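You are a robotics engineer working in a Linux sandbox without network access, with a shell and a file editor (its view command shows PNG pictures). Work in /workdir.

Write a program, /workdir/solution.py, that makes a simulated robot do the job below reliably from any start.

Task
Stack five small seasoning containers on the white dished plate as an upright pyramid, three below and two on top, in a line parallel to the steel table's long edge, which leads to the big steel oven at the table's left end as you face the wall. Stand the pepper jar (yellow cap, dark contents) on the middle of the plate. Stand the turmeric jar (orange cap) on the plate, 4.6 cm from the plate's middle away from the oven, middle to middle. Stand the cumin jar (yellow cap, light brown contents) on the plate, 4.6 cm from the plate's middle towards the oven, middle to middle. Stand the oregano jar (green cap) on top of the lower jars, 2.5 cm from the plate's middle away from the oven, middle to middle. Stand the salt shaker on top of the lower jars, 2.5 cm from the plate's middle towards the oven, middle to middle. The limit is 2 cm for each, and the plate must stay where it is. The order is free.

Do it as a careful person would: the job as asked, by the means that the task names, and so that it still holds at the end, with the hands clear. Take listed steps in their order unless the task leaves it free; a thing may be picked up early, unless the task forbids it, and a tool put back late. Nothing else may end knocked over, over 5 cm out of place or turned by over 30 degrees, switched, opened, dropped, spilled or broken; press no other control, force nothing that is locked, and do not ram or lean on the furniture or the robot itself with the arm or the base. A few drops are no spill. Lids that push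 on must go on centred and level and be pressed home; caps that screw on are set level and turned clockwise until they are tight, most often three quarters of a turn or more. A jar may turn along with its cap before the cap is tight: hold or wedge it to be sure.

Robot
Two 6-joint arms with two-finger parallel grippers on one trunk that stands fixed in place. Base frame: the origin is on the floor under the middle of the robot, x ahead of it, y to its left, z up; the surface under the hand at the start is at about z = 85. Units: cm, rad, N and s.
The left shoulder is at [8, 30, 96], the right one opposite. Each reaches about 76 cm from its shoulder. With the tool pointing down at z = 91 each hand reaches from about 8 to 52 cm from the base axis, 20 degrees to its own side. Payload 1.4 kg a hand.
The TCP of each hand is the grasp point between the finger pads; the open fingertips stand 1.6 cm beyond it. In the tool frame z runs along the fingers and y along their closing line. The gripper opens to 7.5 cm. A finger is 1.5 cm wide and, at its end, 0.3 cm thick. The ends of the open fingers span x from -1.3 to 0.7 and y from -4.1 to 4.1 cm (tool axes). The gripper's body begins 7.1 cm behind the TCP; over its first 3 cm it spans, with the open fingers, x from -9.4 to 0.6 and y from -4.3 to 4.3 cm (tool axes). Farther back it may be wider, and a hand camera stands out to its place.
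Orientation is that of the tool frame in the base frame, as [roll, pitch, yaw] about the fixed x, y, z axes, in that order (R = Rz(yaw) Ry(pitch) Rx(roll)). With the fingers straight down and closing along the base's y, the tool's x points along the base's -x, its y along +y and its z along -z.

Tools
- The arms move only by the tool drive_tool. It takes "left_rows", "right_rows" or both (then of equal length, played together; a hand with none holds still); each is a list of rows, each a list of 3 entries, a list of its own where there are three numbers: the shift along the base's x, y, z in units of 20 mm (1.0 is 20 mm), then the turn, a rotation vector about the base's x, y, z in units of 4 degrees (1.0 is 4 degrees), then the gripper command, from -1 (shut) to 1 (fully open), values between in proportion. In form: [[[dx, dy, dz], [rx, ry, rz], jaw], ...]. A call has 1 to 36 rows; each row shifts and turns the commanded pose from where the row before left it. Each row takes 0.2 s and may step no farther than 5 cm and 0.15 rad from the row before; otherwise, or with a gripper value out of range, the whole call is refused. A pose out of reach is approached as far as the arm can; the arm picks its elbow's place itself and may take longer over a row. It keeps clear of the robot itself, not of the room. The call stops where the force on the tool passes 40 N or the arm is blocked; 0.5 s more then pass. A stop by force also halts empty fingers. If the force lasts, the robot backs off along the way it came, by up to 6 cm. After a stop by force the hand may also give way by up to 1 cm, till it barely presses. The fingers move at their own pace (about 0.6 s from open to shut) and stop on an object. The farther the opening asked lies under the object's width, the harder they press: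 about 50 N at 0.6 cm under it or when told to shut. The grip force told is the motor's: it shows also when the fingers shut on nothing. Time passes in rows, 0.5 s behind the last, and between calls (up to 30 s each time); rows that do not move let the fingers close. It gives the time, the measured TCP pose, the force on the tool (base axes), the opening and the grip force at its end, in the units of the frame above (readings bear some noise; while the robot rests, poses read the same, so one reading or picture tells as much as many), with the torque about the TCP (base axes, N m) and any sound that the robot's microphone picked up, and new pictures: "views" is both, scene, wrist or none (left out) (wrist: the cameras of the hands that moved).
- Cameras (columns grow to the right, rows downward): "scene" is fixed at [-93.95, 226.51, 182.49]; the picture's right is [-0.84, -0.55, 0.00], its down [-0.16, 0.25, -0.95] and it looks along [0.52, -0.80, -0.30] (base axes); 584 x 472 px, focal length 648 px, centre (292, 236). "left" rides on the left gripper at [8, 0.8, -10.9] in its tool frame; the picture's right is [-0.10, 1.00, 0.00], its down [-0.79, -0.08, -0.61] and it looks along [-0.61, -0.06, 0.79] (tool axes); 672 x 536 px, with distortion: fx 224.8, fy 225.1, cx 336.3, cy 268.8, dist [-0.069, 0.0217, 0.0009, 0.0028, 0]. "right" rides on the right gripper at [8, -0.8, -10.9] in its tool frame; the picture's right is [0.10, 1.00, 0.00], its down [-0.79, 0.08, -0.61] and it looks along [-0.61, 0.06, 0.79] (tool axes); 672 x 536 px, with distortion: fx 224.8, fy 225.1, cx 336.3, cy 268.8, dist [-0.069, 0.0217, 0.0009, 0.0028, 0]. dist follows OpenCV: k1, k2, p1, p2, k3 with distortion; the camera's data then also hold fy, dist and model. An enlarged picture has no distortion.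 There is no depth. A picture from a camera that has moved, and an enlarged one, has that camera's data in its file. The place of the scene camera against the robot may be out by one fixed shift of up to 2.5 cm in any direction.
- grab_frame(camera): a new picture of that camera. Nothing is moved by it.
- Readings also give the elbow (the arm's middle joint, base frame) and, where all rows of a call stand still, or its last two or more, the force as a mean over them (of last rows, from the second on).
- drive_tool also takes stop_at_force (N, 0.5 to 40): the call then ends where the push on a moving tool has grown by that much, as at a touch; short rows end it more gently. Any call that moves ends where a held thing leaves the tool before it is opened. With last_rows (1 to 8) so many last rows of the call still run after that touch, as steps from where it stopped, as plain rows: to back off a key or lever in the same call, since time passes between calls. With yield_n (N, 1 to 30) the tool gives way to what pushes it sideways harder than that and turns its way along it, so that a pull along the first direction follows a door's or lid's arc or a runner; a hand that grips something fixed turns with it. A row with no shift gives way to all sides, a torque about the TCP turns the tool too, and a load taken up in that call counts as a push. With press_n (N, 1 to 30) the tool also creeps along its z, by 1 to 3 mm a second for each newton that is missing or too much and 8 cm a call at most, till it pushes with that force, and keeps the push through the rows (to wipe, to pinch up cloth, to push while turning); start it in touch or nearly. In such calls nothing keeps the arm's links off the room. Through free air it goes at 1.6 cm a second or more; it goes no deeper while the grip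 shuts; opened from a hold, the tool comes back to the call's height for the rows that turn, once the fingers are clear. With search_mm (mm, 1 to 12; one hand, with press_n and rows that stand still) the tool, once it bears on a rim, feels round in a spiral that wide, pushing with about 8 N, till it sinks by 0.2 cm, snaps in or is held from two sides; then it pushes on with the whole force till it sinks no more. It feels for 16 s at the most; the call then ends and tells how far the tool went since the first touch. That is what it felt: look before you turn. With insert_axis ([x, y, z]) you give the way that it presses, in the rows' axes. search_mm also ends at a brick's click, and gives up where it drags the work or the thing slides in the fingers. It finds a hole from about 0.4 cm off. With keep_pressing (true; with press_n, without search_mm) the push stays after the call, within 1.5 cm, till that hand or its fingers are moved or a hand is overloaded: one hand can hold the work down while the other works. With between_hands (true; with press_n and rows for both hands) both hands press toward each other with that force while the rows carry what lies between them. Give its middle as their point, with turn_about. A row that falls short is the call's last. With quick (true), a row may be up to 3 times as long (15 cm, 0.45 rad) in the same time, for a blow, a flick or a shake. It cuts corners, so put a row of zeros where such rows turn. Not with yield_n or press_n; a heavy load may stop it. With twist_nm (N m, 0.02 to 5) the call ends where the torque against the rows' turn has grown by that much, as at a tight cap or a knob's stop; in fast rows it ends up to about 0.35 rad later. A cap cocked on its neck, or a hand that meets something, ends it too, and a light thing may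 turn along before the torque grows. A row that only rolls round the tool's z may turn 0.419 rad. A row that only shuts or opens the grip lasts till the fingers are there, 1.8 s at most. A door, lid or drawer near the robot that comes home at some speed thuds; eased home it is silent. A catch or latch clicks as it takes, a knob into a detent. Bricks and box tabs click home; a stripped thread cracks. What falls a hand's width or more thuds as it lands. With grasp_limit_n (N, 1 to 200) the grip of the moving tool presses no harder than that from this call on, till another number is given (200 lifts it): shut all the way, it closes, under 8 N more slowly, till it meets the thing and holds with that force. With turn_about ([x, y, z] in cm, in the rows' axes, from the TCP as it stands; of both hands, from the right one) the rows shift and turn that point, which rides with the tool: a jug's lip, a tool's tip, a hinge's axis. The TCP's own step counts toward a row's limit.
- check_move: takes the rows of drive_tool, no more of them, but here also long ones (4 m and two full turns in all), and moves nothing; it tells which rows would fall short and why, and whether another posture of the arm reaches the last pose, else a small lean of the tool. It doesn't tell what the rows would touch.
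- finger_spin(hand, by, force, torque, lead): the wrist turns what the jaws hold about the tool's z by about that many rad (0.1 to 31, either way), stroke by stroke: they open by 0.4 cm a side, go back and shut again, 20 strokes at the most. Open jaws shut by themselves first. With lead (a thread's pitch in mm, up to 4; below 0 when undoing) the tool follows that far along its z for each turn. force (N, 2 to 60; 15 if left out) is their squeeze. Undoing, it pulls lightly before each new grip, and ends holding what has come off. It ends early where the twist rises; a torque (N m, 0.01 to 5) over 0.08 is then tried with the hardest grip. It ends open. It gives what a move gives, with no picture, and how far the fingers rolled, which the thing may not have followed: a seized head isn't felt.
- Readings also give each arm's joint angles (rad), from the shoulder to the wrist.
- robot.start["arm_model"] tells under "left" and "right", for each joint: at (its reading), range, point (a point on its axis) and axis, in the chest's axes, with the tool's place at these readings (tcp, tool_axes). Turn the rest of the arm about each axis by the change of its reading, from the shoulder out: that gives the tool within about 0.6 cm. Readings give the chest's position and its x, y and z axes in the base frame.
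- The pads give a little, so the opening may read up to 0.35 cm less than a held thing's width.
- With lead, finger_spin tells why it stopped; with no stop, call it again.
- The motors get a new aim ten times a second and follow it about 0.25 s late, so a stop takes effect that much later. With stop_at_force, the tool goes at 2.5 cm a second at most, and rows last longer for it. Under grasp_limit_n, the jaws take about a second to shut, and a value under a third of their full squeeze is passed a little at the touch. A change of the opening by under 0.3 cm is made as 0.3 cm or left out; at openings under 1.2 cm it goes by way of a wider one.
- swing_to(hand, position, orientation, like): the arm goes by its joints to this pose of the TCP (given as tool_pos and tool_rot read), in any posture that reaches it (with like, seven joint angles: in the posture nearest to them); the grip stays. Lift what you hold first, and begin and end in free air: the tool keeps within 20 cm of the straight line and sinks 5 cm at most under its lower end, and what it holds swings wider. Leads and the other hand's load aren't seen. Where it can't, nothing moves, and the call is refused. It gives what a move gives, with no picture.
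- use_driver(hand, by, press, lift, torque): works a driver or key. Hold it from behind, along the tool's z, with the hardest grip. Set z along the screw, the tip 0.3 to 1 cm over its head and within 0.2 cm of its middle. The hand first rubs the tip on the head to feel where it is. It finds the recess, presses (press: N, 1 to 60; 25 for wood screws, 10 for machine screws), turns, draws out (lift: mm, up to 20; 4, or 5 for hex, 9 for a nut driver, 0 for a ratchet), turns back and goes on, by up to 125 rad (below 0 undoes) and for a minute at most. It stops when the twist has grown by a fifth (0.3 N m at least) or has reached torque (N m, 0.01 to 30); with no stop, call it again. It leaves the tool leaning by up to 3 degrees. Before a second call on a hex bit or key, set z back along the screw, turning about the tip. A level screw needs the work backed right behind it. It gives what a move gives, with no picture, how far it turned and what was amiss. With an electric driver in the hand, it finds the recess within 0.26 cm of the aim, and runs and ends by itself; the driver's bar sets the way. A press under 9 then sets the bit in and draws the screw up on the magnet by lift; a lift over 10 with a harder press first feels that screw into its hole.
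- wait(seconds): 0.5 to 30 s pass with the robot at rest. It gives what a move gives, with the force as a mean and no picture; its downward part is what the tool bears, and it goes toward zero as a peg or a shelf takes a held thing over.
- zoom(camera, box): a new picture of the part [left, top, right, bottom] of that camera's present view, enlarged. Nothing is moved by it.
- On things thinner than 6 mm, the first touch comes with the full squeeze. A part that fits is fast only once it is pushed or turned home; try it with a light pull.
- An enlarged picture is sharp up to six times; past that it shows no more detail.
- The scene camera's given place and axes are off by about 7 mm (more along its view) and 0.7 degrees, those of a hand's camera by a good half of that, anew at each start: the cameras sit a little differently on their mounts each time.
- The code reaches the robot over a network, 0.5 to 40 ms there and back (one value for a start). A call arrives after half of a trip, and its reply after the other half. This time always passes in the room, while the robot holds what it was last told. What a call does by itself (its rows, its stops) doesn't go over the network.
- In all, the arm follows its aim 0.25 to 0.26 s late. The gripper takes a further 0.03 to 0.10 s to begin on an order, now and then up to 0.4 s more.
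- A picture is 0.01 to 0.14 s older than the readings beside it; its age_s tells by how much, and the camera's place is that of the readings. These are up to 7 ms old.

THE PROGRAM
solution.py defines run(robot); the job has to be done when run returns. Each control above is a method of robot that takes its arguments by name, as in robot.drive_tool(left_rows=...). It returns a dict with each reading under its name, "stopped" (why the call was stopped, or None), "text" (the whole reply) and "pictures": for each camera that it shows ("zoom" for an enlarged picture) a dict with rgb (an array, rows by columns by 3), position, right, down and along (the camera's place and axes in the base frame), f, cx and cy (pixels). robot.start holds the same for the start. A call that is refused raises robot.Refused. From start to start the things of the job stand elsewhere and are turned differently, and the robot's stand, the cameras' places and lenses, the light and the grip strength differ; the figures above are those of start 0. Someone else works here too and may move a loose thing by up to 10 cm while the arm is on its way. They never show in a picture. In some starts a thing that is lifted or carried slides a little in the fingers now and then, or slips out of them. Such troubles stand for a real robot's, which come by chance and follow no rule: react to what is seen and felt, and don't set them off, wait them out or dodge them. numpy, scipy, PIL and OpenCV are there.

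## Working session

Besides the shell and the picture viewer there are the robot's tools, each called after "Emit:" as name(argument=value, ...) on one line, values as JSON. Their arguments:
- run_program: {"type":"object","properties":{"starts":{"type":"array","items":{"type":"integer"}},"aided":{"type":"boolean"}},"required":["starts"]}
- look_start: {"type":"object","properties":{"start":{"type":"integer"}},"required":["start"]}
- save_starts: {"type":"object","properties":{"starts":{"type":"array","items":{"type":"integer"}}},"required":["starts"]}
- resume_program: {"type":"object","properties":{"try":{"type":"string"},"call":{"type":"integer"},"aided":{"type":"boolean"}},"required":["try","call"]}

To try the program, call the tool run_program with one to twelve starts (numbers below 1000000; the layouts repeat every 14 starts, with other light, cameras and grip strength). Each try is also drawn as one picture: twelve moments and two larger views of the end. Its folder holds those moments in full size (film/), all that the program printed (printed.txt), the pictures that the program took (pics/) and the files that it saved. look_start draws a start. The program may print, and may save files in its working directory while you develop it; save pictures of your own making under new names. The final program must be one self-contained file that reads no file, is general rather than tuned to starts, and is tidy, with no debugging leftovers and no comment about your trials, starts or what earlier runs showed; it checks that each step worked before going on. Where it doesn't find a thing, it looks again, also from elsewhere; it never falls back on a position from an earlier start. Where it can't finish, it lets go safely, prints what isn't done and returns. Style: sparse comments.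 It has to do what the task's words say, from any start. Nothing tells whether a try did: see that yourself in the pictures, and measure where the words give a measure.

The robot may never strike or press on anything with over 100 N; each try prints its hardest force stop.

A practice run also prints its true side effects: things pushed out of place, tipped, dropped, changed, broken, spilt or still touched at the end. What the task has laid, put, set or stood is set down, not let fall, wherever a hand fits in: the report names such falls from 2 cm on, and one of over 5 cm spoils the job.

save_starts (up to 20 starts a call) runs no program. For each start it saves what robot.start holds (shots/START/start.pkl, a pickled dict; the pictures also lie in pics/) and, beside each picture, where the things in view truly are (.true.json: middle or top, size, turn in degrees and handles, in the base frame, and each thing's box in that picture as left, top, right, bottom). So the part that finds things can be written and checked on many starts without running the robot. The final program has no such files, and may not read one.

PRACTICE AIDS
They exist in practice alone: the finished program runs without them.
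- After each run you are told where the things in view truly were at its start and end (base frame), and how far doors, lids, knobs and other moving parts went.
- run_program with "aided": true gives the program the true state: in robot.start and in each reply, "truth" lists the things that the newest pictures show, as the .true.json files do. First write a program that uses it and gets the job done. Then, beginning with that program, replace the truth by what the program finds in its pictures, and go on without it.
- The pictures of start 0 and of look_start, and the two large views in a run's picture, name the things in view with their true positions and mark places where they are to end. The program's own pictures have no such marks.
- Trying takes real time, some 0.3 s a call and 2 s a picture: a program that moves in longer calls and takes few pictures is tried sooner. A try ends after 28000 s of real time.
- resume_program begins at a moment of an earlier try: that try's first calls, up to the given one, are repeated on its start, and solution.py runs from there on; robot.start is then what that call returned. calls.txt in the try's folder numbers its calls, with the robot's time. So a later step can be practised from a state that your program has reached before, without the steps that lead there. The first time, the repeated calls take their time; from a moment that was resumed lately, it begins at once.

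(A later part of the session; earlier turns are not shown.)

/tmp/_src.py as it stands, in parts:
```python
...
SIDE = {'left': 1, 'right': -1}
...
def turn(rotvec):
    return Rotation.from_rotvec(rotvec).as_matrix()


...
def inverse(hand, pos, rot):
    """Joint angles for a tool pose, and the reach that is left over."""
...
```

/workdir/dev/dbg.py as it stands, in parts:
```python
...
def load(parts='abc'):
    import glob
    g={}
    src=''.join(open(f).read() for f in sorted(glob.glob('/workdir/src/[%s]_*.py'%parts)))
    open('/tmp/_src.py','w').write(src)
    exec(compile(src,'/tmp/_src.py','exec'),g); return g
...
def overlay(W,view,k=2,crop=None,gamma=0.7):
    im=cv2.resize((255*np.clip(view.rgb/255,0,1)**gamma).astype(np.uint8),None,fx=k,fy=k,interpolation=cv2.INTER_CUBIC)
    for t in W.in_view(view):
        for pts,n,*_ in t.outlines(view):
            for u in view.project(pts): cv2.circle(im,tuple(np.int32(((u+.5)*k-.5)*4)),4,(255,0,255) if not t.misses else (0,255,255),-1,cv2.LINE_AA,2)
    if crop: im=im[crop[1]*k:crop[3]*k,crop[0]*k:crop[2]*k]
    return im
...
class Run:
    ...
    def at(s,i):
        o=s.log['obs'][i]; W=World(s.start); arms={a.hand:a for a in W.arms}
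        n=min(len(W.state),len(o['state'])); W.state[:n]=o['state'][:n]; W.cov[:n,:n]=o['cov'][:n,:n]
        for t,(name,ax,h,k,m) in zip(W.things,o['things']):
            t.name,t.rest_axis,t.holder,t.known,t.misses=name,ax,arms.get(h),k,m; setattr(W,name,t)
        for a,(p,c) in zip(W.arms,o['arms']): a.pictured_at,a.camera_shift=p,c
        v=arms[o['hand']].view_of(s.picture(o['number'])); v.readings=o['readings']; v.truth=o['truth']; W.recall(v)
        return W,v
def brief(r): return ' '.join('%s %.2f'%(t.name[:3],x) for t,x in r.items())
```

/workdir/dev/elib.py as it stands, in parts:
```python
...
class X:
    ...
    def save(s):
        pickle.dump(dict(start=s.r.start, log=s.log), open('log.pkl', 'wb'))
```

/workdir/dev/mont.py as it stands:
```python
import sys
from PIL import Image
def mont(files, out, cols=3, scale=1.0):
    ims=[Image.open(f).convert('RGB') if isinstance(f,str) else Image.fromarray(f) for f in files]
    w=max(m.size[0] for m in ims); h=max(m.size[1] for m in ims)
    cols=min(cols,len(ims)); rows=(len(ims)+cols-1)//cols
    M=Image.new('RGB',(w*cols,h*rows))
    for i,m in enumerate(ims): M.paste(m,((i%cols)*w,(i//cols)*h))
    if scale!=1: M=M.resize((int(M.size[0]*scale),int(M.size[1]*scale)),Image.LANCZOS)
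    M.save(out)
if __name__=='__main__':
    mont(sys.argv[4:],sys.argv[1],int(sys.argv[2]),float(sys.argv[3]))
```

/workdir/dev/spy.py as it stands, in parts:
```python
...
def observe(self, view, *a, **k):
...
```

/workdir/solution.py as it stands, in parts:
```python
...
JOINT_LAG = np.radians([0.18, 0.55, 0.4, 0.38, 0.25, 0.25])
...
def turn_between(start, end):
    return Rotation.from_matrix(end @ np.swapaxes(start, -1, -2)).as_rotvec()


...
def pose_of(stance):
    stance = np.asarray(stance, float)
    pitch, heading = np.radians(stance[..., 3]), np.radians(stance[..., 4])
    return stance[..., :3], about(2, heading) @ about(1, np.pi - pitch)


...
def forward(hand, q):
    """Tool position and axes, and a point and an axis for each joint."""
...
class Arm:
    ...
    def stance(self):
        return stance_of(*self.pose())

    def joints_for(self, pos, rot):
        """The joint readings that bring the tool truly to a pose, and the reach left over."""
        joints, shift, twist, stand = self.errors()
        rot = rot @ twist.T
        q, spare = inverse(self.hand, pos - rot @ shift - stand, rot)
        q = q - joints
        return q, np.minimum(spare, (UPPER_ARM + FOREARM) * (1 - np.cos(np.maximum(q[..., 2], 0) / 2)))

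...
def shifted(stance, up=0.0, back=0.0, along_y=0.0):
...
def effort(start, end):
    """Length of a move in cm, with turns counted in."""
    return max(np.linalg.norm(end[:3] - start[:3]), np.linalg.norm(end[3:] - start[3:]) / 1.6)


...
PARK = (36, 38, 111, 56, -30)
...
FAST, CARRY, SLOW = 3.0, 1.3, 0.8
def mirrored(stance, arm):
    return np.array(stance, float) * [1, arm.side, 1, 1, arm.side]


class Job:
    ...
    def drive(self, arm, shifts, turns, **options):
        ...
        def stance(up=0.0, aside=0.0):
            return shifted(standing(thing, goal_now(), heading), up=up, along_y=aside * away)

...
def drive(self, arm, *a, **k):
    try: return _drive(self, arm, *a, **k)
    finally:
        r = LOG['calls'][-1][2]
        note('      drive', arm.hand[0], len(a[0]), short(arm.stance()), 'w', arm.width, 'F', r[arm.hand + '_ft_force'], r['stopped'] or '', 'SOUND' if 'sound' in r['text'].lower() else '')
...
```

View /workdir/runs/010_start1/film.png

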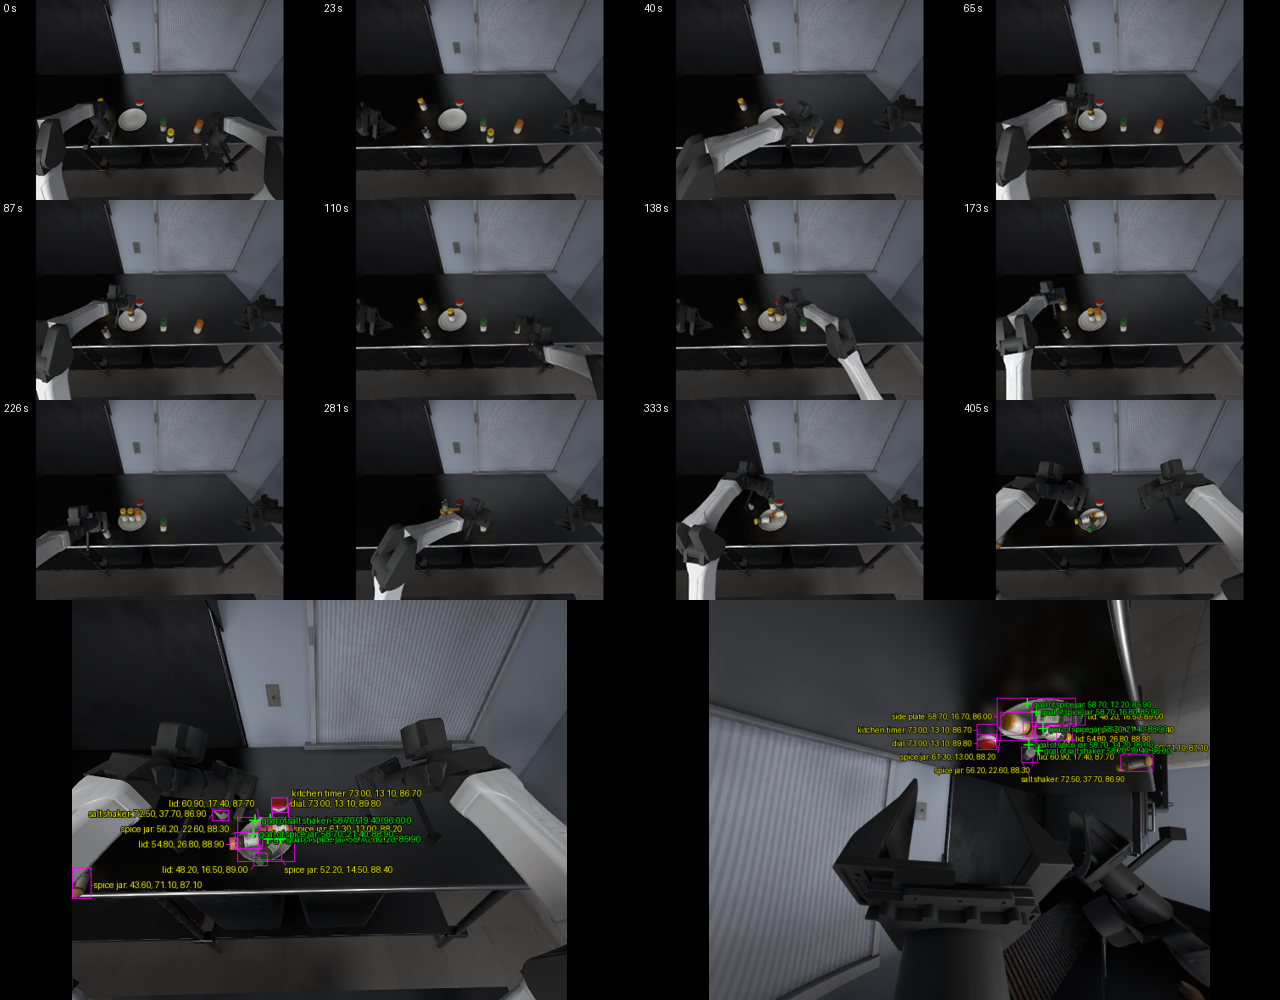

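```bash
cd /workdir && cat > dev/t18.py <<'E'
import sys; sys.path.insert(0,'/workdir/dev')
from dbg import *
def seqs(path):
    log=pickle.load(open(path+'/log.pkl','rb')); out={}
    for hand in SIDE:
        rd=lambda r:(np.array(r[hand+'_tool_pos']),Rotation.from_euler('xyz',r[hand+'_tool_rot']).as_matrix())
        pos,rot=rd(log['start']); S=[]
        for name,kw,r in log['calls']:
            if name!='drive_tool' or hand+'_rows' not in kw: continue
            Q=[]
            for sh,tw,j in kw[hand+'_rows']:
                pos=pos+2*np.array(sh); rot=turn(np.radians(4*np.array(tw)))@rot; Q.append(inverse(hand,pos,rot)[0])
            if r['stopped']: break
            S.append((np.array(Q),inverse(hand,*rd(r))[0],r[hand+'_width'],r[hand+'_ft_force']))
        out[hand]=S
    return out
if __name__=='__main__':
    import glob
    for p in sorted(glob.glob('runs/010*')):
        for hand,S in seqs(p).items():
            if len(S)<30: continue
            E=np.degrees([Q[-1]-q for Q,q,w,f in S]); D=np.degrees([S[i][1]-S[i-1][1] for i in range(len(S))]); free=np.array([w>5 for _,_,w,_ in S])
            print(p[-6:],hand[0],len(S),' '.join('j%d %.2f/%.2f(%.2f)'%(j,np.median(E[free&(D[:,j]>0.1),j]),np.median(E[free&(D[:,j]<-0.1),j]),np.std(E[free&(D[:,j]>0.1),j])) for j in range(6)))
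    S=seqs('runs/010_start1')['left']
    for i in range(54,74):
        Q,q,w,f=S[i]; print(i,len(Q),w,'dc',np.degrees(Q[-1]-S[i-1][0][-1])[:4],'dm',np.degrees(q-S[i-1][1])[:4],'e',np.degrees(Q[-1]-q)[:4])
E
python dev/t18.py 2>/dev/null
```

```text
start1 l 160 j0 0.11/-0.27(0.18) j1 0.59/-0.50(0.34) j2 0.15/-0.75(0.55) j3 0.66/-0.15(0.39) j4 0.25/-0.09(0.26) j5 0.05/-0.27(0.22)
start1 r 39 j0 0.30/-0.13(0.10) j1 0.33/-0.37(0.15) j2 0.01/-0.22(0.51) j3 0.25/-0.56(0.29) j4 0.05/-0.32(0.31) j5 0.22/-0.22(0.11)
start2 l 54 j0 0.14/-0.22(0.18) j1 0.50/-0.49(0.21) j2 0.10/-0.10(0.49) j3 0.01/-0.63(0.36) j4 0.18/-0.43(0.18) j5 0.29/-0.27(0.23)
start2 r 90 j0 0.10/-0.13(0.16) j1 0.40/-0.31(0.23) j2 0.52/0.06(0.55) j3 0.13/-0.50(0.36) j4 0.33/-0.15(0.23) j5 0.25/-0.23(0.17)
start4 l 90 j0 0.20/-0.14(0.18) j1 0.57/-0.87(0.26) j2 -0.08/-0.42(0.59) j3 0.15/-0.49(0.45) j4 0.04/-0.38(0.20) j5 0.31/-0.23(0.27)
start4 r 82 j0 0.14/-0.20(0.18) j1 0.56/-0.95(0.42) j2 0.08/-0.61(0.58) j3 0.62/-0.18(0.64) j4 0.38/-0.13(0.22) j5 0.18/-0.59(0.11)
start8 r 112 j0 0.14/-0.10(0.17) j1 0.48/-0.40(0.18) j2 0.19/-0.73(0.50) j3 0.51/-0.24(0.41) j4 0.21/-0.21(0.34) j5 0.30/-0.10(0.21)
54 2 7.1 dc [-0.01 -0.73  0.05 -0.16] dm [ 0.03 -0.35  0.57 -0.57] e [-0.18 -1.18  0.56 -0.26]
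55 2 7.1 dc [-0.05  0.   -1.34  1.17] dm [-0.02 -0.01 -0.92  0.88] e [-0.21 -1.16  0.14  0.04]
56 2 7.1 dc [-0.03 -0.04  1.27 -1.26] dm [ 0.02 -0.03  0.79 -1.  ] e [-0.26 -1.17  0.62 -0.22]
57 2 7.1 dc [-0.06  0.08 -1.2   1.29] dm [-0.06 -0.19 -0.38  0.97] e [-0.26 -0.9  -0.2   0.1 ]
58 2 7.1 dc [ 0.03  0.7   0.06 -1.23] dm [ 0.03  0.15 -0.63 -0.89] e [-0.26 -0.36  0.49 -0.25]
59 2 3.83 dc [0. 0. 0. 0.] dm [-0.01 -0.08 -0.02 -0.02] e [-0.24 -0.27  0.5  -0.23]
60 6 3.83 dc [ 0.16 -0.62 -4.66  5.6 ] dm [ 0.03 -0.36 -4.03  6.57] e [-0.11 -0.54 -0.12 -1.19]
61 31 3.83 dc [ 24.97 -38.88  54.48   4.33] dm [ 24.65 -38.12  54.47   3.33] e [ 0.21 -1.3  -0.1  -0.19]
62 23 3.83 dc [-22.24  18.29 -24.16  10.08] dm [-21.61  16.55 -22.73   9.64] e [-0.42  0.44 -1.54  0.25]
63 4 3.83 dc [-0.28 -0.67 -4.7   5.1 ] dm [-0.48 -0.11 -5.51  5.66] e [-0.22 -0.12 -0.73 -0.3 ]
64 10 3.83 dc [ -6.81  14.61 -21.54  12.1 ] dm [ -6.63  14.58 -21.86  12.21] e [-0.4  -0.09 -0.41 -0.41]
65 6 3.83 dc [-2.29 -1.9   4.89 -5.68] dm [-2.37 -0.68  4.78 -5.78] e [-0.32 -1.31 -0.31 -0.31]
66 2 3.83 dc [ 0.45 -0.17 -1.43  1.51] dm [ 0.18 -0.06 -1.19  1.68] e [-0.05 -1.43 -0.55 -0.49]
67 3 3.83 dc [-0.94 -0.89  4.11 -4.71] dm [-0.67 -0.65  3.18 -4.1 ] e [-0.32 -1.67  0.38 -1.1 ]
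68 2 3.83 dc [ 0.51 -0.18  0.04  0.09] dm [ 0.2  -0.41  0.62 -0.39] e [-0.01 -1.44 -0.2  -0.62]
69 2 3.83 dc [-0.19  0.78 -1.37  1.09] dm [ 0.03  0.12 -0.92  1.34] e [-0.24 -0.77 -0.65 -0.87]
70 2 3.83 dc [-0.3   0.31  1.25 -1.73] dm [-0.37 -0.02  0.58 -1.83] e [-0.16 -0.44  0.02 -0.76]
71 2 3.83 dc [ 0.64  0.39 -0.84  1.69] dm [ 0.35 -0.01  0.21  0.46] e [ 0.13 -0.04 -1.03  0.47]
72 5 3.83 dc [ 0.01  0.13  2.25 -2.26] dm [ 0.02  0.09  1.27 -0.95] e [ 0.13 -0.   -0.05 -0.84]
73 2 5.93 dc [0. 0. 0. 0.] dm [ 0.03 -0.02  0.18 -0.44] e [ 0.1   0.01 -0.22 -0.4 ]
```

```bash
cd /workdir && cat > dev/t19.py <<'E'
import sys; sys.path.insert(0,'/workdir/dev')
from dbg import *
log=pickle.load(open('runs/010_start1/log.pkl','rb')); hand='left'
rd=lambda r:(np.array(r[hand+'_tool_pos']),Rotation.from_euler('xyz',r[hand+'_tool_rot']).as_matrix())
pos,rot=rd(log['start']); qc=inverse(hand,pos,rot)[0]; last=None
for i,(name,kw,r) in enumerate(log['calls']):
    if name=='drive_tool' and hand+'_rows' in kw:
        for sh,tw,j in kw[hand+'_rows']:
            pos=pos+2*np.array(sh); rot=turn(np.radians(4*np.array(tw)))@rot
    if hand+'_joint angles' not in r: continue
    q=np.degrees(r[hand+'_joint angles'])[[0,1,3,4]]; qi=np.degrees(inverse(hand,*rd(r))[0])[:4]; qc=np.degrees(inverse(hand,pos,rot)[0])[:4]
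    if 20<=i<=33 or 114<=i<=132: print(i+1,name[:5],len(kw.get(hand+'_rows',[])),'t %.1f'%r['time_s'],'cmd',qc,'q-cmd',q-qc,'inv-q',qi-q,'dp',rd(r)[0]-pos)
E
python dev/t19.py 2>/dev/null
```

```text
21 drive 2 t 36.2 cmd [-47.17   6.64  84.68  21.03] q-cmd [94.09 -0.45 14.21  0.29] inv-q [-93.77  -0.11 -13.48  -0.11] dp [-0.09  0.42 -0.15]
22 drive 17 t 40.1 cmd [-47.66  21.1   77.04  13.25] q-cmd [95.04 -0.47 13.94  0.84] inv-q [-94.79  -0.14 -13.49  -0.03] dp [-0.12  0.5  -0.03]
24 drive 9 t 42.7 cmd [-47.74  23.06  83.87   5.06] q-cmd [95.36 -0.54 12.9   0.96] inv-q [-95.24  -0.13 -13.41  -0.12] dp [0.01 0.05 0.72]
25 drive 2 t 43.6 cmd [-47.3   22.92  84.3    4.73] q-cmd [94.63 -0.4  13.22  0.6 ] inv-q [-94.56  -0.16 -13.4   -0.27] dp [-0.06 -0.03  0.54]
26 drive 2 t 44.6 cmd [-47.88  22.87  83.2    6.  ] q-cmd [95.49 -0.35 14.21 -0.22] inv-q [-95.21  -0.11 -13.5   -0.06] dp [ 0.05  0.34 -0.01]
27 drive 2 t 45.5 cmd [-47.56  22.67  83.09   5.44] q-cmd [95.06 -0.15 13.68  0.46] inv-q [-94.94  -0.13 -13.37  -0.22] dp [-0.02  0.26 -0.05]
28 drive 2 t 46.5 cmd [-47.77  22.52  84.28   5.06] q-cmd [95.38  0.   13.29  0.27] inv-q [-95.15  -0.14 -13.45  -0.19] dp [0.13 0.06 0.21]
29 drive 2 t 47.4 cmd [-47.64  22.39  83.16   6.16] q-cmd [95.25  0.13 14.24 -0.26] inv-q [-95.15  -0.1  -13.51  -0.16] dp [-0.06  0.19 -0.42]
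31 drive 2 t 48.5 cmd [-47.56  22.03  83.01   5.99] q-cmd [95.18  0.49 14.16  0.02] inv-q [-95.2   -0.2  -13.4   -0.19] dp [-0.11  0.27 -0.77]
32 drive 2 t 50.8 cmd [-47.56  22.03  83.01   5.99] q-cmd [95.06  0.49 13.76  0.31] inv-q [-95.02  -0.14 -13.44  -0.14] dp [-0.1   0.16 -0.6 ]
33 drive 6 t 53.1 cmd [-47.63  20.54  79.42  10.82] q-cmd [95.12  1.06 14.08  0.7 ] inv-q [-95.01  -0.15 -13.33  -0.3 ] dp [-0.18  0.35 -1.48]
115 drive 2 t 159.8 cmd [ 8.75 30.75 55.54 21.48] q-cmd [-17.75  -0.15  13.44  -0.05] inv-q [ 18.02  -0.25 -13.27  -0.22] dp [-0.06  0.2   0.36]
116 drive 17 t 163.7 cmd [ 9.49 48.52 37.48 22.84] q-cmd [-18.77  -0.5   13.8   -0.55] inv-q [ 18.62  -0.32 -13.03  -0.34] dp [ 0.05 -0.18  0.6 ]
118 drive 9 t 166.1 cmd [ 9.86 48.7  46.16 14.27] q-cmd [-19.49   0.    12.63   0.86] inv-q [ 19.2   -0.13 -13.38  -0.25] dp [ 0.1  -0.16  0.52]
119 drive 2 t 167.1 cmd [10.01 46.79 47.02 13.53] q-cmd [-19.92   1.51  12.86   0.39] inv-q [ 19.78  -0.15 -13.45  -0.1 ] dp [ 0.12 -0.1  -1.13]
120 drive 2 t 168.0 cmd [ 9.5  46.47 46.19 14.67] q-cmd [-19.19   1.14  13.11   0.63] inv-q [ 19.37  -0.15 -13.38  -0.23] dp [-0.03  0.06 -1.02]
121 drive 2 t 168.9 cmd [ 9.64 47.59 47.14 12.96] q-cmd [-19.26   0.2   12.96   0.33] inv-q [ 19.28  -0.24 -13.25  -0.33] dp [ 0.1  -0.07  0.25]
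122 drive 2 t 169.9 cmd [ 9.86 48.1  45.7  14.91] q-cmd [-19.65  -0.31  13.6   -0.13] inv-q [ 19.6   -0.24 -13.09  -0.49] dp [ 0.03 -0.08  0.41]
123 drive 2 t 170.8 cmd [ 9.57 48.35 45.69 14.49] q-cmd [-19.19  -0.05  13.04   0.29] inv-q [ 19.26  -0.2  -13.33  -0.22] dp [0.04 0.19 0.47]
125 drive 2 t 171.9 cmd [ 9.36 47.33 47.3  13.67] q-cmd [-18.87   0.97  12.17   0.82] inv-q [ 19.    -0.17 -13.26  -0.15] dp [ 0.11  0.25 -0.26]
126 drive 2 t 172.8 cmd [ 9.35 46.61 47.35 13.52] q-cmd [-18.86   1.41  12.75   0.46] inv-q [ 19.04  -0.23 -13.32  -0.2 ] dp [ 0.07  0.18 -0.94]
127 drive 2 t 173.8 cmd [ 9.3  46.61 46.01 14.69] q-cmd [-18.81   1.4   13.18   0.21] inv-q [ 19.02  -0.24 -13.32  -0.24] dp [ 0.04  0.12 -1.15]
128 drive 2 t 174.7 cmd [ 9.27 46.57 47.27 13.43] q-cmd [-18.78   1.33  12.71   0.5 ] inv-q [ 19.04  -0.16 -13.33  -0.27] dp [ 0.09  0.25 -0.89]
129 drive 2 t 175.6 cmd [ 9.22 46.65 46.08 14.72] q-cmd [-18.73   1.13  13.39   0.18] inv-q [ 18.98  -0.23 -13.19  -0.27] dp [-0.09  0.3  -1.11]
130 drive 2 t 176.6 cmd [ 9.24 47.35 46.14 13.48] q-cmd [-18.76   0.44  12.93   0.44] inv-q [ 19.01  -0.08 -13.42  -0.19] dp [ 0.06  0.17 -0.1 ]
131 drive 2 t 179.1 cmd [ 9.24 47.35 46.14 13.48] q-cmd [-18.76   0.44  12.76   0.44] inv-q [ 19.    -0.16 -13.27  -0.21] dp [0.05 0.26 0.01]
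132 drive 6 t 180.8 cmd [ 9.4  46.73 41.48 19.09] q-cmd [-18.92   0.77  13.29   1.54] inv-q [ 19.03  -0.23 -13.17  -0.35] dp [-0.38  0.1  -1.06]
```

```bash
cd /workdir && cat src/[a-e]_*.py > solution.py && cat >> solution.py <<'E'


def run(robot):
    import pickle
    job = Job(robot); W = job.world; rng = np.random.default_rng(1); out = []
    def move(arm, stance, pace, k, least=1):
        start = arm.stance()
        count = max(int(np.ceil(1.55 * effort(start, stance) / pace)) + 1, least)
        share = (1 - np.cos(np.linspace(0, np.pi, count + 1)[:, None])) / 2
        q = arm.joints_for(*pose_of(start + share * (stance - start)))[0]
        q += (1 - share) * (inverse(arm.hand, *arm.read)[0] - q[0])
        lead = arm.lead
        for row, step in enumerate(np.diff(q, axis=0), 1):
            arm.lead = np.clip(arm.lead + k * step, -JOINT_LAG, JOINT_LAG)
            q[row] += arm.lead - lead
        pos, rot = forward(arm.hand, q)[:2]
        job.drive(arm, np.diff(pos, axis=0), turn_between(rot[:-1], rot[1:]))
    for arm in W.arms:
        job.move(arm, shifted(arm.stance(), up=14), FAST); job.move(arm, mirrored(PARK, arm), FAST)
    for arm in W.arms:
        for st in [(45, 20, 103, 50, 0), (57, 10, 103, 51, -30), (68, 35, 103, 55, 10), (60, 5, 106, 70, -66), (50, -5, 103, 43, -48)]:
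            st = mirrored(st, arm)
            move(arm, shifted(st, up=3), FAST, 2.5)
            for k in (0, 0.5, 1.0, 2.5):
                for rep in range(2):
                    move(arm, shifted(st, up=2.5) + np.r_[rng.normal(0, 0.5, 2), 0, 0, 0], SLOW, 2.5)
                    move(arm, st, SLOW, 2.5); E = [arm.stance() - st]
                    for i in range(4):
                        move(arm, st, SLOW, k); E.append(arm.stance() - st)
                    out.append((arm.hand, st, k, np.array(E)))
        job.move(arm, mirrored(PARK, arm), FAST)
    pickle.dump(out, open('settle.pkl', 'wb'))
    for k in (0, 0.5, 1.0, 2.5):
        E = np.array([e for _, _, kk, e in out if kk == k]); d = np.linalg.norm(E[..., :3], axis=-1)
        print(k, 'mean', d.mean(0).round(2), 'max', d.max(0).round(2), 'pitch', abs(E[..., 3]).mean(0).round(2))
E
python -m py_compile solution.py
```

```text
(no output)
```

Emit:
run_program(starts=[4], aided=true)

```text
start 4: the program ran to its end; ended at 649 s after 496 calls; force stops 0; side effects: none; picture: runs/011_start4/film.png
truly, at the start (base frame, cm): spice jar middle [50.1, -23.4, 90.0], turned -7.0 degrees; side plate middle [66.5, 3.7, 86.0], turned -90.0 degrees; spice jar middle [61.0, -23.0, 90.0], turned -90.0 degrees; spice jar middle [65.0, 21.5, 90.0], turned -91.0 degrees; spice jar middle [70.1, -18.1, 90.0], turned -180.0 degrees; steel table top top [51.6, 45.0, 85.0], turned -90.0 degrees; salt shaker middle [67.7, 30.3, 89.4], turned 15.0 degrees; lid middle [65.0, 21.5, 94.4], turned -91.0 degrees; lid middle [61.0, -23.0, 94.4], turned -90.0 degrees; lid middle [70.1, -18.1, 94.4], turned -180.0 degrees
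truly, at the end (base frame, cm): spice jar middle [50.1, -23.4, 90.0], turned -7.0 degrees; side plate middle [66.5, 3.7, 86.0], turned -90.0 degrees; spice jar middle [61.0, -23.0, 90.0], turned -90.0 degrees; spice jar middle [65.0, 21.5, 90.0], turned -91.0 degrees; spice jar middle [70.1, -18.1, 90.0], turned -180.0 degrees; steel table top top [51.6, 45.0, 85.0], turned -90.0 degrees; salt shaker middle [67.7, 30.3, 89.4], turned 15.0 degrees; lid middle [50.1, -23.4, 94.4], turned -7.0 degrees; lid middle [61.0, -23.0, 94.4], turned -90.0 degrees; lid middle [65.0, 21.5, 94.4], turned -91.0 degrees; lid middle [70.1, -18.1, 94.4], turned -180.0 degrees
truly, parts that move: dial turns from 0 (shut) to 355 (open) degrees: 0 at the start, 0 to 0 on the way, 0 at the end
0 mean [0.32 0.16 0.16 0.19 0.21] max [0.77 0.56 0.63 0.54 0.56] pitch [0.31 0.14 0.18 0.19 0.2 ]
0.5 mean [0.35 0.24 0.16 0.2  0.15] max [0.66 0.67 0.33 0.94 0.53] pitch [0.27 0.24 0.13 0.17 0.19]
1.0 mean [0.39 0.16 0.2  0.28 0.28] max [0.68 0.37 0.53 0.66 0.77] pitch [0.37 0.16 0.19 0.24 0.24]
2.5 mean [0.31 0.22 0.32 0.29 0.24] max [0.62 0.46 0.82 0.76 0.53] pitch [0.33 0.19 0.32 0.29 0.27]
```

```bash
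cd /workdir && cat > dev/t20.py <<'E'
import sys; sys.path.insert(0,'/workdir/dev')
from dbg import *
R=Run('010_start1'); ims=[]
for i in (30,35,15,73):
    W,v=R.at(i); r=W.observe(v); print(i,brief(r))
    ims.append(overlay(W,v,2,(150,40,520,340)))
Image.fromarray(np.vstack([np.hstack(ims[:2]),np.hstack(ims[2:])])).save('/tmp/o.png')
E
python dev/t20.py
```

```text
30 tur 0.30 sal 0.30 tim 0.07 pla 0.20 pep 0.04 cum 0.04
35 cum 0.43 tur 0.48 tim 0.82 pla 0.52 sal 0.36
15 tur 1.00 ore 0.68 pep 0.08
73 tur 0.64 sal 0.91 ore 0.12
```

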